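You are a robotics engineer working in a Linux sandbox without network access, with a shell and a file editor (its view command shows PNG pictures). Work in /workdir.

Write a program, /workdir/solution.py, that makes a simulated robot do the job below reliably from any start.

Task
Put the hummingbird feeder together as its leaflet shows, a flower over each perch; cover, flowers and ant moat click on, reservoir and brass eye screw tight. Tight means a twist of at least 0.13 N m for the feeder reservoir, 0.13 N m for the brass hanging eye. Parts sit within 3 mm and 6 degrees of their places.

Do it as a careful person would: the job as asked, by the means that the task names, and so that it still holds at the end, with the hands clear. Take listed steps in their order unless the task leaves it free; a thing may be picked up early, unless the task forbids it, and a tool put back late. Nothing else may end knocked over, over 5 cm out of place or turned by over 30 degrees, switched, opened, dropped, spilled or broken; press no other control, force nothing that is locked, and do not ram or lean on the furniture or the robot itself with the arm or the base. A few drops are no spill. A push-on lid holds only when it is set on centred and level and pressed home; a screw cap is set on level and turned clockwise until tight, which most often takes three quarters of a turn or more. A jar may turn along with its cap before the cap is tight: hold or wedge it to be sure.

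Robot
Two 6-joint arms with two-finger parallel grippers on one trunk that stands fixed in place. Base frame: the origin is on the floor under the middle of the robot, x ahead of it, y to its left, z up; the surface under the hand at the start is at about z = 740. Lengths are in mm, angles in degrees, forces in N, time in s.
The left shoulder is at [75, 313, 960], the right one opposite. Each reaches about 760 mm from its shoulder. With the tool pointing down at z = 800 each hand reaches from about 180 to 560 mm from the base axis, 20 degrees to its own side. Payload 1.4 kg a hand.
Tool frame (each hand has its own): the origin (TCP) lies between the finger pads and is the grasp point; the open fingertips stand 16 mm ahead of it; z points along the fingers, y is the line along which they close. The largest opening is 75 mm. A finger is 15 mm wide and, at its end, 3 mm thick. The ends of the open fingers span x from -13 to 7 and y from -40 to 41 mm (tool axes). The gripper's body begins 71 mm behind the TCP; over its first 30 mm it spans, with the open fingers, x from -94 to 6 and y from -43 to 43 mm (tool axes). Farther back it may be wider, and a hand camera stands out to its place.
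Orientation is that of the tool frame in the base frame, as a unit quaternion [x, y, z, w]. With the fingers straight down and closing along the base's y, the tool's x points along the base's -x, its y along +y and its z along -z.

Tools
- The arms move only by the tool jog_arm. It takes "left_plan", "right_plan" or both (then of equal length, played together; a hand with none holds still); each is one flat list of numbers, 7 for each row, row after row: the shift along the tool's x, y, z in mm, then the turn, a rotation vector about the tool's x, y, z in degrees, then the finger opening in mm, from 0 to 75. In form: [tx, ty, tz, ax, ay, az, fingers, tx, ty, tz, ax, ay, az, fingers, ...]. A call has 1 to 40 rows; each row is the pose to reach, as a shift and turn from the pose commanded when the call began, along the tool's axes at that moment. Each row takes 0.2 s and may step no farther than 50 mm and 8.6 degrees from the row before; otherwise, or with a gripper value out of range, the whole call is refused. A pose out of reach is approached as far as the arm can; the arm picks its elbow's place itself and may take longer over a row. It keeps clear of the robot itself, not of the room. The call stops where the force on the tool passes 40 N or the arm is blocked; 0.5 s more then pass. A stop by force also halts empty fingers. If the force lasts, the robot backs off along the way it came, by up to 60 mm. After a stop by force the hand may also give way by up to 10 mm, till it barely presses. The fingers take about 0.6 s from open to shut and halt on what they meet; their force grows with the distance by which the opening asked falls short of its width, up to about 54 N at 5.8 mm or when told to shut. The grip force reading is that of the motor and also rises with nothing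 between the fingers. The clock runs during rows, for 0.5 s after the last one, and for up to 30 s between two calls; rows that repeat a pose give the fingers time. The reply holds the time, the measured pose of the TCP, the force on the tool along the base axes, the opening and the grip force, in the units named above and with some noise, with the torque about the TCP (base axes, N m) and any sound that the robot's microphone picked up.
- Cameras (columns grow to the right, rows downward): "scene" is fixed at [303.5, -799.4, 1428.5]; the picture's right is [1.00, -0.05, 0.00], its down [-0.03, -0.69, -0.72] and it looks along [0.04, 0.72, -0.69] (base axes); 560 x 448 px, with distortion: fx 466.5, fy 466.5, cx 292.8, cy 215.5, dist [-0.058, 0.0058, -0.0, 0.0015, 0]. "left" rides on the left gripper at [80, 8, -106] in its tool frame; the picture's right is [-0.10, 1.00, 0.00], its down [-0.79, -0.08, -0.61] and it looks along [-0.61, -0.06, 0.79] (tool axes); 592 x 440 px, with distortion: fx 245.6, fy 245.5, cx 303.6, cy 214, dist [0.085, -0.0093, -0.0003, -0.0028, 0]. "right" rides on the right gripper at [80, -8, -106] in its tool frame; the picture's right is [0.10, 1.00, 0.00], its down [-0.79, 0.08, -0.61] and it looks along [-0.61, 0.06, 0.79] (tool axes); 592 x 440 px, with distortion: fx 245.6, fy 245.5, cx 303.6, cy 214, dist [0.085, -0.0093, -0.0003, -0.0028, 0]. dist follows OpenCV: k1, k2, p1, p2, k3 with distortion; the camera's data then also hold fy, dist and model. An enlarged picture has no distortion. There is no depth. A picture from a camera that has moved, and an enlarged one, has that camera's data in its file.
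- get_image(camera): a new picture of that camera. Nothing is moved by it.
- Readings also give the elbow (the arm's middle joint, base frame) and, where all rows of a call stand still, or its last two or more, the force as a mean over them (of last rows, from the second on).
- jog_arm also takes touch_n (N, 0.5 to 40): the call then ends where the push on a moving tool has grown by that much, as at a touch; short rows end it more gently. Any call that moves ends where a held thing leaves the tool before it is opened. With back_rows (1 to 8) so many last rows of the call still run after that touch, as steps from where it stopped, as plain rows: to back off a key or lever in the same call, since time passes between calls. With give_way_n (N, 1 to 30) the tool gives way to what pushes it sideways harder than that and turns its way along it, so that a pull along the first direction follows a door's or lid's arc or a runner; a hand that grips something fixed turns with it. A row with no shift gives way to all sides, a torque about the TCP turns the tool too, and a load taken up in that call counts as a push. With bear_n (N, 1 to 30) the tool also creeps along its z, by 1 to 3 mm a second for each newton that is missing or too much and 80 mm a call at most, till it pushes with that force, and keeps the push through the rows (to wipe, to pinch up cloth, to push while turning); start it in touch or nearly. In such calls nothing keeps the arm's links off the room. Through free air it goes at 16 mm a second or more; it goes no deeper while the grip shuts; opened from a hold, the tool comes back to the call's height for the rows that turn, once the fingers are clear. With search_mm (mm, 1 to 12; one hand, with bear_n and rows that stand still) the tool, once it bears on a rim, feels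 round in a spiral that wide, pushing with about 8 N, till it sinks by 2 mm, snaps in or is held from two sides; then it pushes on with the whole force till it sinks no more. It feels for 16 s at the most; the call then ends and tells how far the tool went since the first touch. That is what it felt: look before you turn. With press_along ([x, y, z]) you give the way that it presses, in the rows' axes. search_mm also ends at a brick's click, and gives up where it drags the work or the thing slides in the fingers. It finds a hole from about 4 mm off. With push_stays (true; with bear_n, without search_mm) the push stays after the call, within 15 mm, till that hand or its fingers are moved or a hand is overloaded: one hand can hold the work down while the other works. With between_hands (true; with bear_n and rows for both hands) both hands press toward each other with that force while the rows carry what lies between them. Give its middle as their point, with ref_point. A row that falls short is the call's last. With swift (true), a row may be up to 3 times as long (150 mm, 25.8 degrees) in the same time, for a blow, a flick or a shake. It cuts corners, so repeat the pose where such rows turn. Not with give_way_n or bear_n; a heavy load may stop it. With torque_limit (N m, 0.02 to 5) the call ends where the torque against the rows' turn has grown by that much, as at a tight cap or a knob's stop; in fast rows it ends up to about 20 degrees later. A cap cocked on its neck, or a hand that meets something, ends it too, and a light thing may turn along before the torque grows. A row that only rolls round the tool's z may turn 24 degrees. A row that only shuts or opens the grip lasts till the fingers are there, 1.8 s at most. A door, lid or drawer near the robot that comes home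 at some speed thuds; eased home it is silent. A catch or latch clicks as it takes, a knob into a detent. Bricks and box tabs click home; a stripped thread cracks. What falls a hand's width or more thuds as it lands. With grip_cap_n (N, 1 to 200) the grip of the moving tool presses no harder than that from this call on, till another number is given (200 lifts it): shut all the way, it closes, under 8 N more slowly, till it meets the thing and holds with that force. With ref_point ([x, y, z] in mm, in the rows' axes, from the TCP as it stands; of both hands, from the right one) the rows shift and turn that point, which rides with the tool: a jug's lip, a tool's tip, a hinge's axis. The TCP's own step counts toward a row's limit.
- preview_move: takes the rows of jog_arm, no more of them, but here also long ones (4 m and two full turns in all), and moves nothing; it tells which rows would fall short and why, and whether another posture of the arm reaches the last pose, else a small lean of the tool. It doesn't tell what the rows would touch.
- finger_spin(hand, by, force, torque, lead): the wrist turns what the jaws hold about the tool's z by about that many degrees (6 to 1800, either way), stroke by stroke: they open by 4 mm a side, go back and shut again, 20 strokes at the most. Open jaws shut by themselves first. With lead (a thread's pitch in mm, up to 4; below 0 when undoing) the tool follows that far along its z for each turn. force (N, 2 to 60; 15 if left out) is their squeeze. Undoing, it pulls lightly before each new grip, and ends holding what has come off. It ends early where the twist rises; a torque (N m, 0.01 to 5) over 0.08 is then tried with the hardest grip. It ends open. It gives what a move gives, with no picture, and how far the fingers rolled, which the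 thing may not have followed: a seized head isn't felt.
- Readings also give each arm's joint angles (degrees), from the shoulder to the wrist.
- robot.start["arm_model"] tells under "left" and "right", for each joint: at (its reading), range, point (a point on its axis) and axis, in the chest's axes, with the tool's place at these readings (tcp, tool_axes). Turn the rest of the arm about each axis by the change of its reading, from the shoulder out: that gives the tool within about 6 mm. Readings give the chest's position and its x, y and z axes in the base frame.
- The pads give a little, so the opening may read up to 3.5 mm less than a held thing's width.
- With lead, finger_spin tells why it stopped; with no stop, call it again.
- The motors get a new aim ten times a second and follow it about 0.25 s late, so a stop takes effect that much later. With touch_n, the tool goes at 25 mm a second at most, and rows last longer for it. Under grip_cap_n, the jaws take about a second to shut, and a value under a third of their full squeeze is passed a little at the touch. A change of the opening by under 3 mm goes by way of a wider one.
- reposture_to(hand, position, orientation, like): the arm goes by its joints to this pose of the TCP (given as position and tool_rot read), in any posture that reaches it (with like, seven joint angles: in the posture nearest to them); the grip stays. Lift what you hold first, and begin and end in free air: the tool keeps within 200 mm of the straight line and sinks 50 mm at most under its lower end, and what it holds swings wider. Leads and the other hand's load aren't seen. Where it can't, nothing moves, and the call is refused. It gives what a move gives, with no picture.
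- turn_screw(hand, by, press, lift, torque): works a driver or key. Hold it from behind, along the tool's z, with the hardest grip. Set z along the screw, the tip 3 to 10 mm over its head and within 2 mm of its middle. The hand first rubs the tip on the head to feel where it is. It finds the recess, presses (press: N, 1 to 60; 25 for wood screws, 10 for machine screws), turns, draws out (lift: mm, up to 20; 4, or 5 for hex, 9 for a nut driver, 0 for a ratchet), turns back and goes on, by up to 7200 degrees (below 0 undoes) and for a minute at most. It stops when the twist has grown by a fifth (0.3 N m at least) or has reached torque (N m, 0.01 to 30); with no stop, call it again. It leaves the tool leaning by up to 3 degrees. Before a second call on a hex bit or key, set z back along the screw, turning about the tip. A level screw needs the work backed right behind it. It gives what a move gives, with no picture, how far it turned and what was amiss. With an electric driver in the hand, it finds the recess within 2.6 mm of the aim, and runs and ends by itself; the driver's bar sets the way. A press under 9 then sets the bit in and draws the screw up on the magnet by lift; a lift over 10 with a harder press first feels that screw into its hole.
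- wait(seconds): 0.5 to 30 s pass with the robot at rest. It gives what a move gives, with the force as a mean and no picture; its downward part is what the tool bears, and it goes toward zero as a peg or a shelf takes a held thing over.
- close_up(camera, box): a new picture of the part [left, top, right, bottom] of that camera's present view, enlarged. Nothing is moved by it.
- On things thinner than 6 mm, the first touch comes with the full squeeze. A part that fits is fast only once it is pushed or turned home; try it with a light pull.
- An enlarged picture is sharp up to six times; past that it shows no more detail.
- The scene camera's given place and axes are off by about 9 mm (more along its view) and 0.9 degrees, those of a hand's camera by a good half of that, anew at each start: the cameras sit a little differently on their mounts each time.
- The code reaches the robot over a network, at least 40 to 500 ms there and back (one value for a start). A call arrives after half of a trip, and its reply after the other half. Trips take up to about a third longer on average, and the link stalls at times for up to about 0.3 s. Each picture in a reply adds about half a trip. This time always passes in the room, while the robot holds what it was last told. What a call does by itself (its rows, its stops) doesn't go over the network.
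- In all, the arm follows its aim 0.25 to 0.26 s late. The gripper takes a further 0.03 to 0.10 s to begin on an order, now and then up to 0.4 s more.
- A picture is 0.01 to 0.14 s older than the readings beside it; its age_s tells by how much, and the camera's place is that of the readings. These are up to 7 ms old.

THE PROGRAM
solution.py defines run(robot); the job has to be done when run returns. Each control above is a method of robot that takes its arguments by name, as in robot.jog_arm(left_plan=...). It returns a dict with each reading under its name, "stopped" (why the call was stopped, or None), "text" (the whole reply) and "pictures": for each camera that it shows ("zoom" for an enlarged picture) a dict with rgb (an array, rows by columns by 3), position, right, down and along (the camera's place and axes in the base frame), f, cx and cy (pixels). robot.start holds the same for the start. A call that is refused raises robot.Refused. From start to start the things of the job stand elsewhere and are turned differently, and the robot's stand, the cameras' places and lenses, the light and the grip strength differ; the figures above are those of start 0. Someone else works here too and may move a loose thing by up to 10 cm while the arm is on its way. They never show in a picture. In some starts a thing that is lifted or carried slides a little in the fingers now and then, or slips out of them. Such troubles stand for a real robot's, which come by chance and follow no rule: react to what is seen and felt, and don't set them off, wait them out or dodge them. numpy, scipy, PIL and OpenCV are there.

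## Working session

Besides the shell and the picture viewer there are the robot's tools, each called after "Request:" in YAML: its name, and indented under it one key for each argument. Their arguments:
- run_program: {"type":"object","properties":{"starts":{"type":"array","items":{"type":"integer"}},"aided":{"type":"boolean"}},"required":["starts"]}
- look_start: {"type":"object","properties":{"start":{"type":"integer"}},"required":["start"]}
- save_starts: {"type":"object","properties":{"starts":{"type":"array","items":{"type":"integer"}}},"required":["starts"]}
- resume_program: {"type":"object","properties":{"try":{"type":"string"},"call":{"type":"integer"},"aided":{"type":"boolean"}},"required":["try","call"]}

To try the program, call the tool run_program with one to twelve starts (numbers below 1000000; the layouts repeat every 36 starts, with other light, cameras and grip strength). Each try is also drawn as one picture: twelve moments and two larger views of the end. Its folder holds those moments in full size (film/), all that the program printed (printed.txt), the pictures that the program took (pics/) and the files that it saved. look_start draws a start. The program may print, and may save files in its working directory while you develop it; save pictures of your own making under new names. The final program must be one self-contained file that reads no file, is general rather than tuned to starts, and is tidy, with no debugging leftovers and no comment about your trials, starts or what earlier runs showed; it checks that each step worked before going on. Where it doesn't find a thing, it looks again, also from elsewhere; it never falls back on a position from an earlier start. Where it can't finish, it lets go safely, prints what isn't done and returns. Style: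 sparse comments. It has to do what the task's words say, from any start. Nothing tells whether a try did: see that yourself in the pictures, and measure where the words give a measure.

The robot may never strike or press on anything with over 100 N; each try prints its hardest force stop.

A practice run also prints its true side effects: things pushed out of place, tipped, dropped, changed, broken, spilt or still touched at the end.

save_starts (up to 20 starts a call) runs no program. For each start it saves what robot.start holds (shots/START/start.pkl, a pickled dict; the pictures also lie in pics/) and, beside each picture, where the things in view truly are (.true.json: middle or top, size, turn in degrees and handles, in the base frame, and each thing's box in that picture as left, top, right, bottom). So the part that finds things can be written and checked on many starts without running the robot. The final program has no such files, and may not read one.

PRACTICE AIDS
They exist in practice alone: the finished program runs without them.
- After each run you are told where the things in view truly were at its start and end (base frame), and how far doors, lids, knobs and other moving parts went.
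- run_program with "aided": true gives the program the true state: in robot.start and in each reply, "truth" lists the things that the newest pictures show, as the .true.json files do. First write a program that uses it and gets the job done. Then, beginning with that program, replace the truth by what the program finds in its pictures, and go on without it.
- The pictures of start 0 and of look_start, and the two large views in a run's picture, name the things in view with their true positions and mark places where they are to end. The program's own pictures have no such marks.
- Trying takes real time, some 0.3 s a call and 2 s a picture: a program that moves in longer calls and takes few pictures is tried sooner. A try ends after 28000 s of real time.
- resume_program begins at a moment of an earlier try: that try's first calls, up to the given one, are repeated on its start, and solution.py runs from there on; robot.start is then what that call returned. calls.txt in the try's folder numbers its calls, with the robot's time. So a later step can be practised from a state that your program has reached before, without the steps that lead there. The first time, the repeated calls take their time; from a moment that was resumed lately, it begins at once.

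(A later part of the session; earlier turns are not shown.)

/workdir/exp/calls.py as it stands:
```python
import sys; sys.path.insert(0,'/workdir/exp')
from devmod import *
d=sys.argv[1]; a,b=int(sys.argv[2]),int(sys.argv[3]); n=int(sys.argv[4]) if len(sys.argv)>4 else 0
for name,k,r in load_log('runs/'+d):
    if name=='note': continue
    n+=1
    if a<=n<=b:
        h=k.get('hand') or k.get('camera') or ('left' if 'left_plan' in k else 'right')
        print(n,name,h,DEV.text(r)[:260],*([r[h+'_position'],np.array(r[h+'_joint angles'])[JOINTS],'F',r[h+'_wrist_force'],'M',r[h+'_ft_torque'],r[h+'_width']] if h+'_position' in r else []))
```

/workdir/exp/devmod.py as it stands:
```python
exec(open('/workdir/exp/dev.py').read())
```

```bash
cd /workdir; cat src/e_kin.py src/f_arm.py src/g_world.py
```

```text
# ---------------------------------------------------------------- kinematics

# The left arm; the right one is its mirror image. Per joint: the step to it, its axis and its sense.
SHOULDER = np.array([60.0, 300.0, 960.0])
LINKS = (((0, 0, 0), 2, -1), ((20, 0, 0), 1, 1), ((0, 0, 264), 1, 1),
         ((-60, 0, 245), 1, 1), ((0, 0, 74), 0, -1), ((0, 0, 0), 1, 1))
FLANGE = pose(rot_x(90), (44, -166.3, 0))
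LIMITS = np.array([(-148, 173), (-88, 118), (2, 175), (-88, 88), (2, 178), (-118, 118)], float)
JOINTS = [0, 1, 3, 4, 5, 6]
MIRROR = {"left": np.ones(4), "right": np.array([1.0, -1.0, 1.0, 1.0])}


def spins(axis, angles):
    """Poses that turn about one coordinate axis."""
    a, i, j = np.radians(angles), (axis + 1) % 3, (axis + 2) % 3
    T = np.tile(np.eye(4), np.shape(a) + (1, 1))
    T[..., i, i] = T[..., j, j] = np.cos(a)
    T[..., j, i], T[..., i, j] = np.sin(a), -np.sin(a)
    return T


def forward(hand, q):
    """The tool's pose, and the joints' axes and places, for joint angles q[..., 6]."""
    T, axes, places, m = pose(p=SHOULDER), [], [], MIRROR[hand]
    for j, (step, axis, sense) in enumerate(LINKS):
        turn = spins(axis, sense * q[..., j])
        turn[..., :3, 3] = step
        T = T @ turn
        axes.append(sense * T[..., :3, axis] * m[:3] * m[1])
        places.append(T[..., :3, 3] * m[:3])
    return T @ FLANGE * np.outer(m, m), np.stack(axes, -2), np.stack(places, -2)


def inverse(hand, T):
    """Joint angles for tool poses T[..., 4, 4], and how many degrees they keep from their limits."""
    m = MIRROR[hand]
    wrist = T * np.outer(m, m) @ inv(FLANGE)
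    x, y, z = np.moveaxis(wrist[..., :3, 3] - SHOULDER, -1, 0)
    q0 = -np.degrees(np.arctan2(y, x))
    R = spins(2, q0) @ wrist
    pitch = np.arctan2(R[..., 0, 1], R[..., 2, 1]) + np.pi
    r, z = np.hypot(x, y) - 20 - 74 * np.sin(pitch), z - 74 * np.cos(pitch)
    upper, lower, kink = 264, np.hypot(60, 245), np.arctan2(60, 245)
    bend = np.arccos(np.clip((r * r + z * z - upper ** 2 - lower ** 2) / (2 * upper * lower), -1, 1))
    q1 = np.arctan2(r, z) - np.arctan2(lower * np.sin(bend), upper + lower * np.cos(bend))
    q = np.degrees(np.stack([np.radians(q0), q1, bend + kink, pitch - q1 - bend - kink,
                             np.arccos(np.clip(R[..., 1, 1], -1, 1)), np.arctan2(-R[..., 1, 0], R[..., 1, 2])], -1))
    spare = np.minimum(q - LIMITS[:, 0], LIMITS[:, 1] - q).min(-1)
    return q, np.minimum(spare, np.minimum(np.degrees(bend) - 12, 70 - np.abs(q[..., 4] - 90)))


def leverage(axes, places, point):
    """The nudge at a point per degree about each axis, as columns."""
    return np.vstack([np.radians(np.cross(axes, point - places)).T, axes.T])


def gravity(hand, q):
    """The torque of the arm's own weight on each joint, in N m."""
    T, axes, places = forward(hand, q)
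    hand_middle = T[..., :3, 3] + T[..., :3, :3] @ (-44, 0, -110)
    masses = ((1, 1.2, places[..., 1:3, :].mean(-2)), (2, 0.9, places[..., 2:4, :].mean(-2)),
              (4, 0.8, places[..., 4, :]), (5, 0.9, hand_middle))
    return sum(kg * (np.arange(6) <= last) * np.sum(np.cross(at[..., None, :] - places, -0.00981 * UP) * axes, -1)
               for last, kg, at in masses)


# ---------------------------------------------------------------- the arms

# Per joint, in degrees: how far it trails its command, its least step, its play and its sag per N m.
FRICTION = np.array([0.35, 1.35, 0.95, 1.1, 1.0, 0.8])
LEAST_STEP = np.array([0.1, 0.2, 0.2, 0.06, 0.06, 0.15])
PLAY = np.array([0.16, 0.065, 0.01, 0.03, 0.13, 0.08])
SAG = np.array([0, 0.025, 0, 0.55, 0.5, 0])
STIFFNESS = np.radians([80, 80, 80, 10, 10, 10])
# Spread of what differs from start to start: joint offsets, camera mount, shoulder mount.
ERROR_SPREAD = np.array([0.5, 0.6, 0.6, 2.4, 1.0, 2.4, 0.5, 0.5, 0.7, 0.2, 0.2, 0.2, 10, 6, 3, 0.45, 0.4, 0.1])


class Trouble(Exception):
    """A step did not work out."""


class Refusal(Trouble):
    """The robot did not accept a call."""


class Blocked(Trouble):
    """An arm could not go where it was sent."""


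class Stuck(Trouble):
    """There is no plan for a step."""


def read_pose(reply, hand):
    return pose(Rotation.from_quat(reply[hand + "_tool_rot"]).as_matrix(), reply[hand + "_position"])


def between(A, B, share):
    return nudged(A, gap(A, B) * share)


class Arm:
    """One arm. q is what its motors read, aim what they were told, T where its tool truly is.

    Its failures are the poses at which something went wrong; plans avoid them.
    """

    def __init__(self, call, hand, start):
        self.call, self.hand = call, hand
        self.side = MIRROR[hand][1]
        self.shoulder = SHOULDER * MIRROR[hand][:3]
        self.errors, self.play = np.zeros(18), np.zeros(6)
        self.q = self.aim = np.array(start[hand + "_joint angles"])[JOINTS]
        self.lens = View(start["pictures"][hand])
        self.given_mount = self.mount = inv(read_pose(start, hand)) @ self.lens.T
        self.balance = np.ones(3)
        self.opening, self.load, self.held_width, self.lost = 75.0, None, 0.0, True
        self.failures = []
        self.read(start)

    def read(self, reply):
        q = np.array(reply[self.hand + "_joint angles"])[JOINTS]
        T, axes, places = forward(self.hand, q)
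        weight = 1 / np.array([0.12, 0.12, 0.12, 0.05, 0.05, 0.05])
        slope = leverage(axes, places, T[:3, 3]) * weight[:, None]
        miss = gap(T, read_pose(reply, self.hand)) * weight
        self.moved_to(q + np.linalg.solve(slope.T @ slope + np.eye(6) / 0.04 ** 2, slope.T @ miss))
        self.width = reply[self.hand + "_width"]
        self.force = np.array(reply[self.hand + "_wrist_force"])
        self.torque = np.array(reply[self.hand + "_ft_torque"])

    def moved_to(self, q):
        self.play = np.clip(self.play + q - self.q, -PLAY, PLAY)
        self.q = q

    @property
    def stand(self):
        return nudged(pose(p=self.shoulder), self.errors[12:]) @ pose(p=-self.shoulder)

    @property
    def bent(self):
        return self.q + SAG * gravity(self.hand, self.q) - self.play

    @property
    def T(self):
        return self.tool(self.bent)

    @property
    def eye(self):
        return nudged(self.mount, self.errors[6:12])

    def tool(self, bent):
        return self.stand @ forward(self.hand, bent + self.errors[:6])[0]

    def camera(self, bent):
        return self.tool(bent) @ self.eye

    def angles(self, T):
        """Motor angles for true poses, and their distance from the limits."""
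        q, spare = inverse(self.hand, inv(self.stand) @ T)
        q = q - self.errors[:6] - SAG * gravity(self.hand, q)
        return q, np.minimum(spare + 2, np.minimum(q - LIMITS[:, 0], LIMITS[:, 1] - q).min(-1))

    def jump(self, q):
        """Goes by the joints through free air; this also makes the aim known again."""
        aim = q + FRICTION * np.clip((q - self.q) / 2, -1, 1)
        T = forward(self.hand, aim)[0]
        try:
            reply = self.call("reposture_to", hand=self.hand, position=T[:3, 3].tolist(), like=np.insert(aim, 2, 0).tolist(),
                              orientation=Rotation.from_matrix(T[:3, :3]).as_quat().tolist())
            self.aim, self.lost = aim, bool(reply["stopped"])
        except Refusal:
            DEV.say("refused", self.q, q)  # dev
            self.lost = False
            self.steer([aim, aim])
        if np.abs(self.q - q).max() > 12:
            self.failures.append(self.tool(q))
            raise Blocked("the %s arm did not get there" % self.hand)

    def steer(self, aims, opening=None, **options):
        """Sends the motors through these aims, one row each or more."""
        self.opening = self.opening if opening is None else float(np.clip(opening, 0, 75))
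        if self.lost:
            self.jump(self.q)
        rows = [self.aim]
        for aim in aims:
            way = forward(self.hand, np.linspace(rows[-1], aim, 7))[0]
            steps = norm(np.reshape([gap(a, b) for a, b in zip(way, way[1:])], (-1, 2, 3)), axis=2)
            rows += list(np.linspace(rows[-1], aim, int(6 * (steps / (44, 8.2)).max()) + 2)[1:])
        rows = rows[1:]
        while rows:
            batch, rows = rows[:20], rows[20:]
            steps = inv(forward(self.hand, self.aim)[0]) @ forward(self.hand, np.array(batch))[0]
            plan = [float(x) for D in steps for x in (*D[:3, 3], *rotvec(D[:3, :3]), self.opening)]
            reply = self.call("jog_arm", **{self.hand + "_plan": plan}, **options)
            self.aim = batch[-1]
            DEV.note("steer", hand=self.hand, n=DEV.n, aim=self.aim, q=self.q, rows=len(batch))  # dev
            if "torque grew" in (reply["stopped"] or ""):
                self.aim = self.q
                break
            if reply["stopped"] or "out of reach" in reply["text"]:
                wanted, self.aim, self.lost = self.aim, self.q, True
                if reply["stopped"] or rows or np.abs(wanted - self.q).max() > 6:
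                    self.failures.append(self.tool(wanted))
                    raise Trouble(reply["stopped"]) if reply["stopped"] else Blocked("the %s arm fell short" % self.hand)
        return reply

    def follow(self, poses, opening=None, rest=0, force=0.0, tip=(0, 0, 0), **options):
        """Follows true poses, leading each joint by its friction, and by what it takes to bear down with a force."""
        path, spare = self.angles(np.array(poses))
        if spare.min() < min(1.5, self.angles(self.T)[1] - 1):
            self.failures.append(self.T)
            raise Blocked("out of the %s arm's reach" % self.hand)
        lead, aims = self.aim - self.q - self.bearing(self.q, force, tip), []
        for step, q in zip(np.diff(np.vstack([self.q - self.play, path]), axis=0), path):
            lead = np.clip(lead + 12 * step, -FRICTION - PLAY, FRICTION + PLAY)
            aims.append(q + lead + self.bearing(q, force, tip))
        return self.steer(aims + aims[-1:] * rest, opening, **options)

    def bearing(self, q, force, tip):
        """How far the joints must be led for a point of the tool to bear down with a force."""
        T, axes, places = forward(self.hand, q + self.errors[:6])
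        return -force * np.cross(axes, apply(T, tip) - places)[:, 2] / 1000 / STIFFNESS

    def glide(self, T, pace=25.0, **options):
        """Goes straight to a true pose, pace mm a row."""
        now = self.T
        way = gap(now, T)
        n = int(max(norm(way[:3]) / pace, norm(way[3:]) / min(pace, 7.0))) + 1
        return self.follow([between(now, T, (k + 1) / n) for k in range(n)], **options)

    def slopes(self, point):
        _, axes, places = forward(self.hand, self.bent + self.errors[:6])
        return leverage(axes, places, apply(inv(self.stand), point))

    def settle(self, T, near=1.0, tip=(0, 0, 0), tries=5, rise=0.5):
        """Works a point of the tool to within near of its goal; small errors are left to the wrist.

        With no weight on rise, it is only put on the arc along which the shoulder alone takes it there.
        """
        weight, before = np.array([1, 1, rise, 0.6, 0.6, 0.6]), self.q + 1
        for attempt in range(tries + 1):
            now = self.T @ pose(p=tip)
            miss, slope = gap(now, T @ pose(p=tip)), self.slopes(now[:3, 3])
            if not rise:
                arc = slope[:, 1] / slope[2, 1]
                miss, slope = miss - arc * miss[2], slope - np.outer(arc, slope[2])
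            DEV.settle(self, attempt, miss)  # dev
            miss, slope = miss * weight, slope * weight[:, None]
            if (norm(miss[:3]) < near and norm(miss[3:]) < near + 0.7) or attempt == tries:
                return norm(miss[:3])
            choices = []
            for free in itertools.product((0, 1), *[(0, 1)[:1 + (rise > 0)]] * 2, (0, 1), (0, 1), (0, 1)):
                step = np.linalg.solve((slope * free).T @ (slope * free) + 0.02 * np.eye(6), (slope * free).T @ miss)
                doubt = norm(slope * LEAST_STEP * free) ** 2
                choices.append((norm(miss - slope @ step) ** 2 + doubt, np.round(step, 6)))
            step = min(choices, key=lambda choice: choice[0])[1]
            sense, lag = np.sign(step), self.aim - self.q
            step = step + sense * PLAY - self.play * np.abs(sense)
            stuck = np.abs(self.q - before) < 0.3
            lead = sense * np.clip(lag * sense, FRICTION + 0.7 * LEAST_STEP, np.where(stuck, 2.5, 1.25) * FRICTION)
            before = self.q
            aim = self.q + np.where(sense == 0, 0.5 * lag, lead + step)
            self.steer([aim, aim])

    def dip(self, by, point):
        """Lowers a point of the tool, or lifts it, by the shoulder alone."""
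        step, lag = -by / self.slopes(point)[2, 1], self.aim - self.q
        aim = self.q + 0.4 * np.clip(lag, -FRICTION, FRICTION)
        aim[1] = self.q[1] + np.sign(step) * np.clip(np.sign(step) * lag[1], FRICTION[1] + 0.2, 2.4)
        return self.steer([aim + np.eye(6)[1] * step * share for share in (0, 0.33, 0.67, 1)])

    def push(self, force, tip, rows=4):
        """Bears straight down on what a point of the tool touches."""
        lead = self.bearing(self.q, force, tip)
        lead[:3] += np.clip(self.bearing(self.q, 4, tip), -FRICTION, FRICTION)[:3] * (force > 0)
        return self.steer(list(np.linspace(self.aim, self.q + lead, rows + 1)[1:]) + [self.q + lead])

    def grip(self, opening):
        self.rest(1, opening)

    def rest(self, rows, opening=None):
        self.steer([self.q if self.lost else self.aim] * rows, opening)

    def picture(self, box=None):
        """A picture of the hand's camera, or of a box in it, with the hand noted as hiding things."""
        if box is None:
            view = View(self.call("get_image", camera=self.hand)["pictures"][self.hand], self.balance)
        else:
            view = View(self.call("close_up", camera=self.hand, box=box)["pictures"]["zoom"], self.balance)
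        self.moved_to(inverse(self.hand, view.T @ inv(self.given_mount))[0])
        view.T = self.T @ self.eye
        view.hand = [(fingers(max(self.width, 0)), inv(self.eye)), (PALM, inv(self.eye))]
        view.unhide()
        view.arm, view.bent = self, self.bent
        DEV.view(view)  # dev
        return view

    def close_up(self, points, spare=6.0):
        """An enlarged picture that takes in these points and spare mm around them."""
        self.lens.T = self.T @ self.eye
        pixels = self.lens.project(points)
        spare = spare * self.lens.f / norm(np.mean(points, 0) - self.lens.T[:3, 3])
        low = np.clip(pixels.min(0) - spare, 0, self.lens.size)
        high = np.clip(pixels.max(0) + spare, 0, self.lens.size)
        size = np.minimum(max((high - low).max(), 130), self.lens.size)
        low = np.clip((low + high - size) / 2, 0, self.lens.size - size)
        return self.picture([int(x) for x in (*low, *(low + size))])


# ---------------------------------------------------------------- what is where

class Thing:
    """A part or an obstacle. Once fitted, it has a parent and a place on it."""

    def __init__(self, kind, T):
        self.kind, self.pose, self.shape = kind, T, SHAPES.get(kind)
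        self.parent = self.hand = self.stay = None
        self.examined = self.firm = self.pressed = False
        self.source, self.bias = T, np.eye(4)
        self.looks = self.misses = self.turned = 0

    @property
    def T(self):
        carrier = self.hand or self.parent
        return self.pose if carrier is None else carrier.T @ self.pose

    @property
    def root(self):
        return self.parent.root if self.parent else self

    @property
    def middle(self):
        return apply(self.T, self.shape.middle)

    @property
    def foot(self):
        return apply(self.T, (0, 0, self.shape.shell[:, 2].min()))

    def put(self, T, parent=None, hand=None):
        carrier = hand or parent
        self.parent, self.hand = parent, hand
        self.pose = T if carrier is None else inv(carrier.T) @ T

    def distance(self, points):
        local = apply(inv(self.T), points)
        return np.min([solid.distance(local) for solid in SOLIDS[self.kind]], 0)


class Stay:
    """A part standing level at one place, with the sightings of it there. Only the base shows its turn well."""

    def __init__(self, kind, T):
        self.kind, self.T, self.sightings = kind, T, []

    def add(self, view, found):
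        turn = heading(self.T[:, 0]) - heading(found.T[:, 0])
        T = found.T @ pose(rot_z(turn - wrap(turn, 90) * (self.kind == "base")))
        floor = np.diag([0.4, 0.4, 0.4, 0.2, 0.2, 0.2 if self.kind == "base" else 99]) ** 2
        info = inv(inv(found.info + 1e-6 * np.eye(6)) + floor)
        self.sightings.append((view.arm, view.bent, inv(view.T) @ T, info))


def calibrate(arms, stays, rounds=3):
    """Finds the arms' errors that make all sightings agree with each other and with the table."""
    size = 18 * len(arms)
    for _ in range(rounds):
        H = np.diag(np.tile(ERROR_SPREAD, len(arms)) ** -2.0)
        g = -H @ np.concatenate([arm.errors for arm in arms])
        eliminated = []
        for stay in stays:
            own = np.diag([1e-6, 1e-6, 6, 100, 100, 1e-4])
            pull = own @ np.r_[0, 0, TABLE - stay.T[2, 3], gap(stay.T, levelled(stay.T))[3:]]
            cross = np.zeros((6, size))
            for arm, bent, seen, info in stay.sightings:
                tool, axes, places = forward(arm.hand, bent + arm.errors[:6])
                stand = arm.stand
                camera = stand @ tool @ arm.eye
                miss, at, R = gap(stay.T, camera @ seen), stay.T[:3, 3], tool[:3, :3]
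                slope, k = np.zeros((6, size)), 18 * arms.index(arm)
                slope[:, k:k + 18] = np.hstack([leverage(axes, apply(stand, places), at), np.vstack([R, 0 * R]),
                                                leverage(R.T, camera[:3, 3], at), np.eye(6)[:, :3],
                                                leverage(np.eye(3), arm.shoulder, at)])
                W = info / np.sqrt(1 + miss @ info @ miss / 12)
                H += slope.T @ W @ slope
                g -= slope.T @ W @ miss
                own, pull, cross = own + W, pull + W @ miss, cross + W @ slope
            free, tied = np.linalg.solve(own, pull), np.linalg.solve(own, cross)
            H -= cross.T @ tied
            g += cross.T @ free
            eliminated.append((free, tied))
        step = np.linalg.solve(H, g)
        for k, arm in enumerate(arms):
            arm.errors = arm.errors + step[18 * k:18 * k + 18]
        for stay, (free, tied) in zip(stays, eliminated):
            stay.T = nudged(stay.T, free + tied @ step)


def colour_balance(view):
    """Gains that give the table its usual colour."""
    grid = np.array(list(itertools.product(range(330, 620, 10), range(-450, 450, 10), [TABLE])), float)
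    pixels = view.project(grid[apply(inv(view.T), grid)[:, 2] > 20])
    rgb = view.sample(pixels[view.inside(pixels)][None])[0]
    rgb = rgb[rgb[:, 1] >= np.percentile(rgb[:, 1], 60)]
    return TABLE_COLOUR / np.median(rgb / rgb[:, 1:2], 0)


def find_mount(arm):
    """Finds where the camera sits by the outline of the fingers at three openings."""
    views, shapes = [], []
    for opening in (40, 0, 75):
        arm.grip(opening)
        view = arm.picture([150, 130, 450, 355])
        view.T, view.screens = arm.given_mount, []
        views.append(view)
        shapes.append(fingers(max(arm.width, 0), 4))
    best = max((fit(views, shapes, pose(p=(x, y, 0)), 8, (8, 8, 8, 0.3, 0.3, 0.3), 9)
                for x in (-5, 5) for y in (-5, 5)), key=lambda found: found.score)
    DEV.say("mount", arm.hand, gap(np.eye(4), best.T), round(best.score, 2))  # dev
    arm.mount = inv(best.T) @ arm.given_mount
    return best.score
```

```bash
cd /workdir; cat src/c_parts.py; cat exp/show.py; cat dev.sh; ls runs | tail -14
```

```text
# ---------------------------------------------------------------- the parts

QUARTERS = [pose(rot_z(a)) for a in (0, 90, 180, 270)]


def square(x, half, z):
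    return [(x - half, -half, z), (x + half, -half, z), (x + half, half, z), (x - half, half, z)]


SHAPES = {
    "base": Shape("red", [lathe([(0, 0), (59, 0), (59, 28), (55.8, 28)] + arc(53.8, 5, 2, 0, -90) + [(0, 3)], 72)]
                  + [placed(box((57.5, 79.5), (-10.5, 10.5), (0, 16.5)), T) for T in QUARTERS],
                  [apply(T, square(69, 4.5, 16.5)) for T in QUARTERS]),
    "cover": Shape("red", [lathe([(7.9, 0), (55, 0), (55, 7.2), (59.5, 7.2), (59.5, 10.3), (57, 12.5), (21, 12.5),
                                  (21, 33), (15.4, 33), (15.4, 14.9), (7.9, 14.9), (7.9, 0)], 72)],
                   [apply(T, circle(5, 12.5, 41, 20)) for T in QUARTERS]),
    "perch": Shape("green", [box((-6.9, 6.9), (-6.9, 6.9), (0, 13.8), 1.4), box((-4.05, 4.05), (-4.05, 4.05), (-11.5, 2), 0.8),
                             box((0, 35), (-2.85, 2.85), (3, 8.7), 1.2),
                             placed(lathe(arc(0, -12, 3, -90, 0) + arc(0, 12, 3, 0, 90), 12), pose(rot_x(90), (35, 0, 5.8)))],
                   creases=False),
    "flower": Shape("yellow", [lathe([(0, 0), (3.5, 0), (4.5, 1), (4.5, 9), (9, 9), (10.5, 12.5, 0.4), (11.3, 15.3, 2),
                                      (13, 20.9, 1.6), (12.9, 21, 1.6), (2, 16.9), (0, 16.9)], 48, 6)],
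                    [circle(2, 17.2, n=12)]),
    "gasket": Shape("black", [lathe([(8, 0), (14.5, 0), (14.5, 5.6), (8, 5.6), (8, 0)])]),
    "reservoir": Shape("clear", [lathe([(0, 0), (14.2, 0), (14.2, 19.3), (27.7, 39.2)] + arc(22.1, 109.1, 5.6, 0, 90)
                                       + [(8, 114.7), (8, 124), (0, 124)])],
                       [circle(28, z, n=48) for z in (53.8, 73.5, 93.3)]),
    "moat": Shape("red", [lathe([(0, 0), (16, 0), (16, 12), (23.1, 12), (26.5, 34), (23.4, 34), (20.5, 14), (7, 14),
                                 (7, 34), (3, 34), (3, 41), (2, 42), (0, 42)])]),
    "eye": Shape("brass", [lathe([(0, 0), (8.85, 0), (8.85, 10), (4, 13), (0, 13)], 32),
                           placed(lathe(arc(11.8, 0, 2.35, -180, 180, 11), 32), pose(rot_x(90), (0, 0, 26)))]),
}


def fingers(width, length=5):
    """The two fingers in the tool's frame."""
    levels = ((16, 3.9, -6.4, 0, 0, 1.5, 1.7), (12.9, 7, -9.8, 0, 0, 1.8, 2), (-14.1, 7.3, -32, 0.2, 0.6, 6.4, 6.5),
              (-37.7, 7.4, -57.9, 2.5, 3.5, 16, 18), (-62, 7.4, -100, 3, 3.5, 27, 27))
    V = np.array([(x, width / 2 + y, z) for z, front, back, a, b, c, d in levels[:length]
                  for x, y in ((front, a), (front, c), (back, d), (back, b))])
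    F = [(0, 1, 2), (0, 2, 3)]
    for k, i in itertools.product(range(0, len(V) - 4, 4), range(4)):
        j = (i + 1) % 4
        F += [(k + i, k + 4 + j, k + j), (k + i, k + 4 + i, k + 4 + j)]
    F = np.array(F)
    return Shape("dark", [(V, F), (V * (1, -1, 1), F[:, ::-1])], creases=False)


PALM = Shape("dark", [box((-100, 9), (-62, 62), (-100, -60))])


class Tube:
    def __init__(self, outer, low, high, inner=None):
        self.radii = (-outer if inner is None else inner, outer)
        self.span = np.array([self.radii, (low, high)], float)

    def distance(self, p):
        return distance_to_span(np.stack([np.hypot(p[..., 0], p[..., 1]), p[..., 2]], -1), self.span)


class Block:
    def __init__(self, xs, ys, zs, R=np.eye(3)):
        self.span, self.R = np.array([xs, ys, zs], float), R

    def distance(self, p):
        return distance_to_span(p @ self.R, self.span)


def distance_to_span(p, span):
    d = np.maximum(span[:, 0] - p, p - span[:, 1])
    return norm(np.maximum(d, 0), axis=-1) + np.minimum(d.max(-1), 0)


SOLIDS = {
    "base": [Tube(59, 0, 28, 55.8), Tube(59, 0, 3)]
            + [Block((57, 79.5), (-10.5, 10.5), (0, 16.5), T[:3, :3]) for T in QUARTERS],
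    "cover": [Tube(59.5, 0, 12.5), Tube(21, 0, 33, 15.4)],
    "perch": [Block((-7, 7), (-7, 7), (0, 14)), Block((-4, 4), (-4, 4), (-12, 0)),
              Block((0, 35), (-3, 3), (3, 9)), Block((32, 38), (-15, 15), (3, 9))],
    "flower": [Tube(4.5, 0, 9), Tube(11, 9, 15), Tube(14, 15, 21)],
    "gasket": [Tube(14.5, 0, 5.6)],
    "reservoir": [Tube(14.2, 0, 20), Tube(21, 20, 30), Tube(28, 30, 115), Tube(8, 115, 124)],
    "moat": [Tube(16, 0, 12), Tube(26.5, 12, 34), Tube(3, 34, 42)],
    "eye": [Tube(9, 0, 12), Block((-14.2, 14.2), (-2.4, 2.4), (12, 40.2))],
    "board": [Block((-125, 125), (-75, 75), (0, 14)), Block((-123, 123), (-61, 61), (0, 19))],
    "stand": [Tube(36, 0, 17)],
    "robot": [Block((-300, 156), (-432, 432), (76, 138))]
             + [Block((-20, 150), (y - 80, y + 80), (100, 300)) for y in (-300, 300)],
    "leaflet": [Block((-4, 200), (-212, 212), (0, 330), rot_y(36))],
}
EXTENTS = {kind: max(norm(np.abs(solid.span).max(1)) for solid in solids) for kind, solids in SOLIDS.items()}
COUNTS = {"base": 1, "cover": 1, "perch": 4, "flower": 4, "gasket": 1, "reservoir": 1, "moat": 1, "eye": 1}
# The turn about its own axis after which a part looks the same; 0 for any turn.
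SYMMETRY = {"base": 90, "cover": 90, "perch": 360, "flower": 60, "gasket": 0, "reservoir": 0, "moat": 0, "eye": 180}
ORDER = ("cover", "perch", "flower", "gasket", "reservoir", "moat", "eye")
# The steps in which a part may be turned on its seat.
TURN_STEPS = {"cover": 90, "perch": 360, "flower": 20, "gasket": 15, "reservoir": 15, "moat": 15, "eye": 10}
# Screwing tends to drag the cover clockwise, so it goes on turned this far the other way.
COVER_LEAD = 1.5
# What each part goes on, and where.
SEATS = {
    "cover": ("base", [pose(rot_z(COVER_LEAD), (0, 0, 21.2))]),
    "perch": ("base", [T @ pose(p=(69, 0, 16.5)) for T in QUARTERS]),
    "flower": ("cover", [T @ pose(p=(41, 0, 3.3)) for T in QUARTERS]),
    "gasket": ("cover", [pose(p=(0, 0, 14))]),
    "reservoir": ("cover", [pose(p=(0, 0, 20))]),
    "moat": ("reservoir", [pose(p=(0, 0, 115))]),
    "eye": ("moat", [pose(p=(0, 0, 34))]),
}
# How far above its seat a part meets the rim of its hole.
ENTRY = {"cover": 6.8, "perch": 11.5, "flower": 9, "gasket": 19, "reservoir": 13, "moat": 9, "eye": 8}


def nearest_turn(kind, T, like):
    """Of the poses in which a part looks as it does at T, the one nearest to another."""
    R = T[:3, :3].T @ like[:3, :3]
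    turn = np.degrees(np.arctan2(R[1, 0] - R[0, 1], R[0, 0] + R[1, 1]))
    return T @ pose(rot_z(turn - (wrap(turn, SYMMETRY[kind]) if SYMMETRY[kind] else 0)))


import sys,re
# show.py run from to [pattern-to-drop]
d=sys.argv[1]; a=int(sys.argv[2]); b=int(sys.argv[3]); drop=sys.argv[4] if len(sys.argv)>4 else 'guess|found|fit locate|mount|errors'
for l in open('/workdir/runs/%s/say.txt'%d):
    m=re.match(r'\[(\d+) ',l)
    if m and a<=int(m.group(1))<=b and not re.search(drop,l):
        l=re.sub(r'^\[(\d+) \d+s \d+c\]',r'\1',l.rstrip()); l=l.replace('np.float64','').replace('array','').replace('score ','').replace('shown ','')
        l=re.sub(r'(?<=\d\.\d)\d(?=[^\[]*\])','',l); l=re.sub(r' +',' ',l).replace('[ ','[').replace(' ]',']')
        print(l[:200])
#!/bin/bash
cat > /workdir/solution.py <<F
import sys; sys.path.insert(0,'/workdir/exp')
from devmod import *
Job.patience=${1:-5}
@guarded
def run(robot): Job(robot).assemble()
F
046_start43
046_start46
047_start37
047_start39
047_start40
047_start41
047_start44
047_start45
047_start47
047_start49
047_start50
047_start53
047_start54
047_start55
```

```bash
cd /workdir; grep -n TROUBLE runs/047_start54/say.txt | cut -c1-160; grep -n "=====" runs/047_start54/say.txt | cut -c1-80 | tail -8
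```

```text
236:[442 603s 118c] TROUBLE the flower is not where it was locate:158 < examine:189 < fetch:128 < fit_part:163 < step:375 < assemble:414
271:[485 675s 145c] TROUBLE the flower is not where it was locate:158 < examine:189 < fetch:128 < fit_part:163 < step:375 < assemble:414
364:[648 908s 198c] TROUBLE the gasket is not where it was locate:158 < examine:189 < fetch:128 < fit_part:163 < step:375 < assemble:414
441:[816 1142s 242c] TROUBLE the base is not where it was locate:158 < sight:92 < sight_seat:49 < regrip:271 < tighten:327 < step:374
497:[930 1378s 359c] TROUBLE the base is not where it was locate:158 < examine:189 < fetch:128 < move_base:182 < arrange:361 < step:371
508:[978 1444s 373c] TROUBLE the base is not to be seen find_base:231 < survey:264 < assemble:411
519:[1025 1508s 386c] TROUBLE the base is not to be seen find_base:231 < survey:264 < assemble:411
530:[1071 1570s 401c] TROUBLE the base is not to be seen find_base:231 < survey:264 < assemble:411
208:[386 529s 109c] ===== flower
233:[439 599s 117c] ===== flower
263:[481 650s 144c] ===== flower
298:[524 723s 170c] ===== flower
338:[599 845s 191c] ===== flower
361:[644 901s 197c] ===== gasket
390:[687 954s 218c] ===== gasket
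406:[728 1018s 224c] ===== reservoir
```

```bash
cd /workdir; for r in 53 45 39 37 50 40; do echo == $r; grep TROUBLE runs/047_start$r/say.txt | cut -c1-140; done; cat exp/moved.py; cat exp/trace.py
```

```text
== 53
[609 801s 189c] TROUBLE the perch could not be taken fetch:148 < fit_part:163 < step:375 < assemble:414
[1123 1498s 320c] TROUBLE no way was found to take the eye plan:120 < fetch:129 < fit_part:163 < step:375 < assemble:414
[1167 1563s 345c] TROUBLE no way was found to take the eye plan:120 < fetch:129 < fit_part:163 < step:375 < assemble:414
[1213 1625s 364c] TROUBLE no way was found to take the eye plan:120 < fetch:129 < fit_part:163 < step:375 < assemble:414
[1259 1686s 382c] TROUBLE no way was found to take the eye plan:120 < fetch:129 < fit_part:163 < step:375 < assemble:414
[1304 1749s 405c] TROUBLE no way was found to take the eye plan:120 < fetch:129 < fit_part:163 < step:375 < assemble:414
[1350 1814s 427c] TROUBLE no way was found to take the eye plan:120 < fetch:129 < fit_part:163 < step:375 < assemble:414
[1396 1884s 456c] TROUBLE no way was found to take the eye plan:120 < fetch:129 < fit_part:163 < step:375 < assemble:414
== 45
[345 484s 79c] TROUBLE the perch did not find its hole enter:126 < fit_part:167 < step:375 < assemble:414
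[738 1055s 206c] TROUBLE the perch could not be taken fetch:148 < fit_part:163 < step:375 < assemble:414
[1136 1612s 314c] TROUBLE the gasket is not where it was locate:158 < examine:189 < fetch:128 < fit_part:163 < step:375 < assemble:414
[1180 1680s 336c] TROUBLE the gasket is not where it was locate:158 < examine:189 < fetch:128 < fit_part:163 < step:375 < assemble:414
[1222 1748s 361c] TROUBLE the gasket is not where it was locate:158 < examine:189 < fetch:128 < fit_part:163 < step:375 < assemble:414
[1261 1795s 380c] TROUBLE no hand can get there easiest:85 < viewpoint:96 < visit:62 < examine:188 < fetch:128 < fit_part:163
[1312 1879s 400c] TROUBLE the gasket is not where it was locate:158 < sight:92 < fetch:137 < fit_part:163 < step:375 < assemble:414
[1354 1943s 420c] TROUBLE the gasket is not where it was locate:158 < examine:189 < fetch:128 < fit_part:163 < step:375 < assemble:414
== 39
[271 464s 107c] TROUBLE no way was found to take the perch plan:120 < fetch:129 < fit_part:163 < step:375 < assemble:414
[408 718s 162c] TROUBLE no way was found to take the perch plan:120 < fetch:129 < fit_part:163 < step:375 < assemble:414
[476 849s 203c] TROUBLE no way was found to take the perch plan:120 < fetch:129 < fit_part:163 < step:375 < assemble:414
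[545 986s 246c] TROUBLE no way was found to take the perch plan:120 < fetch:129 < fit_part:163 < step:375 < assemble:414
[616 1128s 289c] TROUBLE no way was found to take the perch plan:120 < fetch:129 < fit_part:163 < step:375 < assemble:414
[686 1272s 342c] TROUBLE no way was found to take the perch plan:120 < fetch:129 < fit_part:163 < step:375 < assemble:414
[755 1418s 390c] TROUBLE no way was found to take the perch plan:120 < fetch:129 < fit_part:163 < step:375 < assemble:414
[827 1567s 443c] TROUBLE no way was found to take the perch plan:120 < fetch:129 < fit_part:163 < step:375 < assemble:414
== 37
[449 543s 137c] TROUBLE stopped in row 2 (right hand): the force on the tool passed its limit at 40 N (the readings are from after the stop)
== 50
[357 489s 85c] TROUBLE the perch did not find its hole enter:126 < fit_part:167 < step:375 < assemble:414
[882 1211s 220c] TROUBLE stopped in row 2 (right hand): the force on the tool passed its limit at 40 N (the readings are from after the stop
== 40
[758 1034s 164c] TROUBLE the reservoir slipped out of the fingers call:38 < steer:130 < rest:218 < enter:102 < fit_part:167 < step:375
[813 1130s 205c] TROUBLE the reservoir is not where it was locate:158 < sight:92 < fetch:137 < fit_part:163 < step:375 < assemble:414
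[859 1214s 241c] TROUBLE the reservoir is not where it was locate:158 < sight:92 < fetch:137 < fit_part:163 < step:375 < assemble:414
[905 1291s 271c] TROUBLE the reservoir is not where it was locate:158 < sight:92 < fetch:137 < fit_part:163 < step:375 < assemble:414
[951 1372s 306c] TROUBLE the reservoir is not where it was locate:158 < sight:92 < fetch:137 < fit_part:163 < step:375 < assemble:414
import sys; sys.path.insert(0,'/workdir/exp')
from devmod import *
# moved.py RUN kind...: when single things of these kinds changed
run=sys.argv[1]; ks=sys.argv[2:]; n=0; last={}
for name,k,r in load_log('/workdir/runs/'+run):
    if name=='note': continue
    n+=1
    if not r.get('pictures'): continue
    for t in r.get('truth',[]):
        kd=NAMES[t['name']]
        if kd in ks:
            v=np.r_[t['centre'],t.get('tilt',0) or 0]
            old=last.setdefault(kd,[])
            near=[o for o in old if norm(o[0]-v)<3.5]
            if near: near[0][1]=n
            else: print(n,kd,v,t['yaw'],'(before: seen at %s)'%(old[-1][1] if old else '-')); old.append([v,n])
import sys; sys.path.insert(0,'/workdir/exp')
from devmod import *
# trace.py RUN n0 [from to]: true places of fitted perches and flowers against the base
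run=sys.argv[1]; n=int(sys.argv[2]); a,b=(int(sys.argv[3]),int(sys.argv[4])) if len(sys.argv)>3 else (0,99999); last={}; base=None
for name,k,r in load_log('/workdir/runs/'+run):
    if name=='note': continue
    n+=1
    if not r.get('pictures') or not a<=n<=b: continue
    for t in r.get('truth',[]):
        if t['name']=='feeder base': base=t
    if base is None: continue
    out=[]
    for t in r.get('truth',[]):
        kd=NAMES[t['name']]; d=np.array(t['centre'])-base['centre']; rr=norm(d[:2])
        if kd in('perch','flower','cover') and rr<150:
            ang=heading(d)-base['yaw']; key=(kd,int(round(ang/90))%4 if kd!='cover' else 0)
            v=np.array([rr,d[2],wrap(ang,90) if kd!='cover' else wrap(t['yaw']-base['yaw'],90)])
            if key not in last or np.abs(last[key]-v).max()>1.9: last[key]=v; out.append('%s%d r%.0f z%.0f a%.0f'%(kd[:3],key[1],*v))
    if out: print(n,base['centre'],base['yaw'],' | '.join(out))
```

```bash
cd /workdir; python3 exp/show.py 047_start54 728 830 | tail -42; python3 exp/moved.py 047_start54 base reservoir | tail -12
```

```text
728 shows gasket 0.66 0.81
728 ===== reservoir
731 plan reservoir [426. 396. 803.] tilt 0 cost 0.5 left lean 0 w 56 open 75 tool 0 > 0
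734 fit reservoir 0.82 1.00 [-1.7 1.9 -0.0 -0.2 -0.1 0.4]
737 fit reservoir 0.83 1.00 [2.7 1.2 1.0 0.1 -0.4 -1.3]
739 at grasp [0.6 -0.2 0.6 1.0 0.2 -0.]
741 gripped 54.3 of 56.0
743 fit held reservoir 0.81 0.89 [1.1 0.5 0.2 -0.6 0.5 -0.2]
746 fit held reservoir 0.78 0.89 [0.0 0.2 0.0 -0.2 0.0 -0.]
747 fit base 0.91 0.42 [1.1 2.2 -0.2 0.2 -0.3 0.0]
751 fit base 0.93 0.48 [0.2 -2.6 0.3 -0.0 -0.2 -0.2]
757 peck reservoir [0. 0.] rise -0.0 [2.3 -0.7 5.1] [1.1 -0.2 1.9] [1.3 -0.3 1.3] F [-1.5 0.3 4.2]
760 fit track 0.94 0.47 [-0.1 -0.0 0. -0. 0. -0.0]
766 peck reservoir [-0.2 -0.2] rise -1.2 [0.8 -0.5 2.8] [0.2 -0.2 0.6] [0.1 -0.1 0.0] F [-0.6 0.7 3.8]
770 fit held reservoir 0.78 0.89 [-0. 0.0 -0.1 -0.0 0.0 0.2]
771 fit track 0.94 0.46 [-0.5 -0.4 -0. -0. 0. -0.0]
779 peck reservoir [-0.7 -0.5] rise -1.5 [0.4 -0.9 2.8] [-0.7 -0.3 0.3] [-1.0 -0.2 -0.1] F [-0.5 0.5 2.4]
783 fit track 0.95 0.45 [0.1 -0.0 0. -0. -0. 0.0]
788 peck reservoir [-0.5 -1.] rise -1.6 [0.7 -1.2 3.0] [-1.5 -0.2 -2.8] F [-0.4 0.2 0.3]
789 down [-2.6 0.3 5.4 -0.4 1.0 0.4] [0.9 0.2 3.5]
791 HEARD pop
792 stroke reservoir 209 of [210] False [1.8 -1.6 4.3] [0.1 0.2 0.0]
794 fit base 0.63 0.37 [3.2 -5.3 0.6 -0.6 -0.2 -0.9]
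796 turned 209 False
802 fit base 0.94 0.14 [0.3 -0.6 0.1 0.4 -0.0 -0.5]
808 HEARD snap
808 pressed cover [-2.0 1.5 -1.4 0.3 0.1 -0.3] [0. 0.4 6.7] 1
815 fit base 0.08 0.43 [-0.0 -0.2 -0.2 0.0 -0. -1.2]
816 TROUBLE the base is not where it was locate:158 < sight:92 < sight_seat:49 < regrip:271 < tighten:327 < step:374
868 base [426.  63. 754.   0.] -95.0 (before: seen at 863)
868 reservoir [426.  63. 848.   0.] -101.0 (before: seen at 863)
871 base [421.  69. 784.   3.] -95.0 (before: seen at 868)
871 reservoir [423.  65. 877.   3.] -101.0 (before: seen at 868)
880 base [422.  64. 754.   0.] -96.0 (before: seen at 871)
880 reservoir [422.  64. 848.   0.] -102.0 (before: seen at 871)
906 base [449.  51. 754.   0.] -97.0 (before: seen at 890)
906 reservoir [449.  51. 847.   0.] -108.0 (before: seen at 890)
921 base [444.  55. 782.   3.] -97.0 (before: seen at 918)
921 reservoir [446.  51. 876.   3.] -108.0 (before: seen at 918)
930 base [442.  -3. 802. 104.] -121.0 (before: seen at 921)
930 reservoir [378.  61. 779. 104.] -114.0 (before: seen at 921)
```

```bash
cd /workdir; python3 exp/moved.py 047_start53 eye; python3 exp/moved.py 047_start45 gasket reservoir; python3 exp/moved.py 047_start40 reservoir | tail -8; python3 exp/show.py 047_start37 425 452;  python3 exp/show.py 047_start50 866 884
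```

```text
6 eye [476.  10. 761.   0.] 36.0 (before: seen at -)
441 eye [448.  24. 746. 103.] 80.0 (before: seen at 438)
6 gasket [458. 344. 743.   0.] 156.0 (before: seen at -)
6 reservoir [454. 314. 802.   0.] 15.0 (before: seen at -)
1010 reservoir [379. 225. 875.   3.] 168.0 (before: seen at 1006)
1014 reservoir [379. 222. 857.   1.] 169.0 (before: seen at 1011)
1025 reservoir [378. 221. 849.   0.] 155.0 (before: seen at 1014)
1046 reservoir [378. 219. 846.   0.] 89.0 (before: seen at 1038)
1081 reservoir [380. 219. 843.   0.] 144.0 (before: seen at 1070)
1225 reservoir [383. 222. 843.   0.] 145.0 (before: seen at 1217)
1264 reservoir [381. 227. 843.   0.] 134.0 (before: seen at 1256)
1337 reservoir [386. 226. 843.   0.] 126.0 (before: seen at 1327)
426 plan perch [588. -499. 746.] tilt 21 cost 8.2 right lean 0 w 14 open 36 tool 21 > 0
430 fit perch 0.99 1.00 [2. 3.3 -2.4 -0.0 -0.2 0.6]
432 fit perch 0.12 1.00 [0.1 -0.2 0.1 0.2 0.1 -0.2]
434 plan perch [604. -501. 754.] tilt 25 cost 8.6 right lean 0 w 14 open 36 tool 25 > 0
437 fit perch 0.14 1.00 [-0.1 -0.9 -0.2 -0.0 -0.0 1.3]
438 plan perch [591. -497. 747.] tilt 22 cost 9.7 right lean 0 w 14 open 36 tool 22 > 0
441 fit perch 0.99 1.00 [-0.6 0.3 -2.2 -0.1 -0.0 -0.1]
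444 fit perch 0.98 1.00 [3.1 -0.2 -0.4 0.3 -0.6 0.1]
449 TROUBLE stopped in row 2 (right hand): the force on the tool passed its limit at 40 N (the readings are from after the stop); the commanded pose is now the measured one steer:140 < settle:199 < ta
868 plan flower [634. -12. 750.] tilt 0 cost 21.1 right lean -40 w 27 open 49 tool 40 > 40 VIA [275. -185.]
873 fit flower 0.93 1.00 [-0.6 3.3 -0.2 -0.0 0.4 0.7]
877 fit flower 0.80 1.00 [0.9 0.9 0.1 0.0 0.3 -0.3]
882 TROUBLE stopped in row 2 (right hand): the force on the tool passed its limit at 40 N (the readings are from after the stop); the commanded pose is now the measured one steer:140 < settle:199 < ta
```

```bash
cd /workdir; python3 exp/show.py 047_start54 808 932 | cut -c1-170; python3 exp/moved.py 047_start54 base cover| awk '$1>780 && $1<870'
```

```text
808 HEARD snap
808 pressed cover [-2.0 1.5 -1.4 0.3 0.1 -0.3] [0. 0.4 6.7] 1
815 fit base 0.08 0.43 [-0.0 -0.2 -0.2 0.0 -0. -1.2]
816 TROUBLE the base is not where it was locate:158 < sight:92 < sight_seat:49 < regrip:271 < tighten:327 < step:374
854 fit base 0.80 0.54 [-0.4 0.1 -0.2 -0.1 -0.1 -0.1]
855 fit seated perch 0.94 0.16 [-0.5 -0.3 -0.5 0.2 0.3 -0.4]
855 shows perch 0.08 0.82
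855 fit seated perch 0.99 0.74 [1.0 0.5 -1.4 -3.1 1.5 0.4]
855 shows perch 0.37 0.87
855 fit seated perch 1.00 0.73 [-0.7 0.0 0.5 0.6 -1.8 -0.5]
855 shows perch 0.37 0.88
855 fit seated perch 0.97 0.69 [-0.0 -1.3 -0.8 2.5 0.2 0.5]
855 shows perch 0.35 0.85
855 shows flower 0.00 0.00
855 shows flower 0.75 0.98
855 shows flower 0.75 0.99
855 shows flower 0.57 1.00
855 fit seated reservoir 0.82 0.94 [0.3 -1.4 2.4 0.0 1.4 0.1]
855 shows reservoir 0.47 0.70
855 shows moat 0.97 0.10
855 move base [340. 100.] 9.6 for inf []
855 plan base [430. 74. 767.] tilt 0 cost 30.4 left lean 40 w 42 open 51 tool 40 > 40
860 fit base 0.96 0.20 [0.0 -1.8 0.2 0.2 -0.5 -0.2]
863 fit base 0.89 0.20 [0.8 1.6 0.1 0.0 -0.0 -0.1]
867 at grasp [0.2 0.7 -0.6 -0.0 0.1 -0.0]
869 gripped 40.8 of 42.0
871 hold 0.00, other 0.00 [5.4 0. -7.1 -0. 0. -0.]
871 fit held base 0.00 0.00 [0. 0. 0. -0. 0. -0.]
880 plan base [426. 65. 766.] tilt 0 cost 49.8 right lean 40 w 42 open 51 tool 40 > 40
882 route right spare 5.7 ends 0.4 stops 2
886 fit base 0.98 0.24 [1.1 -0.2 0.1 0.4 0.0 -0.0]
890 fit base 0.97 0.21 [-0.1 -0.0 0.8 0.3 0.0 0.1]
895 did not arrive [-2.5 -0.0 -4.5 -0.5 1.1 -0.1]
896 route right spare 7.0 ends -1.0 stops 2
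901 plan base [430. 67. 766.] tilt 0 cost 35.1 left lean 40 w 42 open 51 tool 40 > 40
906 fit base 0.02 0.21 [0.2 -0.6 0.0 0. 0.0 0.4]
907 plan base [455. 50. 767.] tilt 0 cost 31.9 left lean 40 w 42 open 51 tool 40 > 40
910 fit base 0.92 0.22 [0.3 2. -0.0 0.0 -0.0 -0.2]
912 fit base 0.95 0.19 [0.4 -0.0 0.0 -0.1 -0.2 -0.0]
917 at grasp [0.2 0.7 -0.9 -0.2 0.1 0.0]
919 gripped 41.0 of 42.0
921 hold 0.00, other 0.00 [5.4 0. -7.1 0. 0. -0.]
921 fit held base 0.00 0.00 [0. 0. 0. 0. 0. -0.]
929 HEARD pop, pop, thud
930 TROUBLE the base is not where it was locate:158 < examine:189 < fetch:128 < move_base:182 < arrange:361 < step:371
794 base [390.  89. 754.   0.] -95.0 (before: seen at 783)
794 cover [389.  90. 779.   2.] 175.0 (before: seen at 783)
815 base [424.  72. 754.   0.] -95.0 (before: seen at 802)
815 cover [424.  72. 778.   0.] 175.0 (before: seen at 802)
868 base [426.  63. 754.   0.] -95.0 (before: seen at 863)
868 cover [426.  63. 778.   0.] 175.0 (before: seen at 863)
```

```bash
cd /workdir; python3 exp/show.py 047_start53 425 445 | cut -c1-170; python3 exp/calls.py 047_start53 436 442;  python3 exp/calls.py 047_start37 443 449; python3 exp/calls.py 047_start50 876 882
```

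```text
428 fit perch 0.93 1.00 [0.3 -2.3 0.2 -0.0 1.2 0.0]
430 fit perch 0.92 1.00 [0.2 0.3 0.7 0.2 0.5 -0.4]
434 at grasp [0.2 0.2 -0.1 0.2 -0.0 -0.0]
436 gripped 13.0 of 14.0
438 fit held perch 0.87 0.79 [-0.0 -1.0 -0.5 0.5 -1.5 -0.4]
441 fit held perch 0.89 0.79 [0.2 0.0 -0.6 0.0 0.3 0.1]
442 fit base 0.80 0.55 [-2.9 6.2 -0.1 -0.1 1.3 -4.1]
445 fit base 0.76 0.49 [-0.7 0.2 0.3 0.3 0.8 -0.2]
436 jog_arm left  [558.5, -33.1, 767.3] [ 31.1  75.4  34.8  42.9  73.9 -25.4] F [-1.0, -0.3, -0.3] M [0.01, 0.04, 0.0] 13.0
437 jog_arm left  [558.4, -29.1, 796.6] [ 30.7  75.1  28.5  50.4  73.8 -25.5] F [2.7, -1.2, -1.1] M [0.0, -0.03, 0.04] 13.0
438 close_up left 3.39 times; it has an f, cx and cy of its own
439 reposture_to left  [349.0, 158.9, 814.8] [ 25.   25.9 111.4  38.9  94.3  24.3] F [1.9, -0.4, -0.3] M [0.01, 0.05, -0.02] 13.0
440 jog_arm left  [348.8, 158.5, 813.9] [ 25.   25.8 111.7  38.5  94.4  25.5] F [0.2, 0.4, -0.8] M [-0.03, 0.02, 0.01] 13.0
441 close_up left 3.36 times; it has an f, cx and cy of its own
442 close_up left 2.19 times; it has an f, cx and cy of its own
443 jog_arm right  [603.4, -499.5, 796.6] [-21.3  67.3  43.3  44.2  81.4 -18.2] F [-5.3, 1.5, 0.5] M [-0.09, -0.03, -0.02] 36.0
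444 close_up right 3.47 times; it has an f, cx and cy of its own
445 jog_arm right  [608.9, -503.0, 779.6] [-21.2  73.6  34.2  48.   81.9 -18.5] F [-5.9, 1.6, 0.2] M [0.02, -0.05, -0.01] 36.0
446 jog_arm right  [610.3, -501.3, 783.6] [-21.2  74.5  31.6  49.9  81.1 -18.5] F [2.0, -1.1, 1.0] M [-0.04, 0.04, 0.01] 36.0
447 jog_arm right  [604.1, -499.6, 771.6] [-21.3  74.8  33.3  49.4  81.1 -18.5] F [1.8, -0.8, 0.1] M [0.0, 0.02, -0.01] 36.0
448 jog_arm right  [611.0, -503.9, 792.0] [-21.3  73.4  31.9  50.   81.6 -18.5] F [-3.8, 1.9, 0.4] M [-0.01, -0.05, 0.01] 36.0
449 jog_arm right stops so far: 1, the hardest at 40 N | stopped in row 2 (right hand): the force on the tool passed its limit at 40 N (the readings are from after the stop); the commanded pose is now the measured one [602.0, -500.4, 767.2] [-21.4  74.9  34.   49.1  81.4 -18.5] F [4.9, -1.4, 4.2] M [-0.07, 0.08, 0.0] 36.2
876 jog_arm right  [631.6, -6.1, 794.0] [26.4 67.8 50.1 18.6 86.7 -1.2] F [1.1, 0.7, 0.4] M [-0.01, -0.03, -0.02] 48.5
877 close_up right 3.47 times; it has an f, cx and cy of its own
878 jog_arm right  [641.3, 2.6, 773.6] [26.8 76.1 37.6 23.6 87.2 -0.5] F [-4.3, -2.7, 0.5] M [0.04, -0.08, 0.06] 48.5
879 jog_arm right  [646.8, 6.7, 780.0] [26.8 76.4 36.4 22.9 86.7 -0.5] F [3.4, 1.5, 0.9] M [-0.07, 0.01, -0.04] 48.5
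880 jog_arm right  [640.7, 2.8, 771.8] [26.7 76.4 37.4 23.7 86.7 -0.5] F [0.3, -1.0, -0.2] M [0.03, -0.04, 0.0] 48.5
881 jog_arm right  [648.5, 6.4, 789.7] [26.7 75.8 35.5 24.  86.8 -0.5] F [-4.4, -1.9, 1.4] M [0.0, 0.01, 0.02] 48.5
882 jog_arm right stops so far: 1, the hardest at 40 N | stopped in row 2 (right hand): the force on the tool passed its limit at 40 N (the readings are from after the stop); the commanded pose is now the measured one [639.3, 0.4, 765.7] [26.7 76.5 38.4 23.  86.9 -0.5] F [-3.4, -2.2, 3.0] M [-0.07, -0.04, -0.07] 48.5
```

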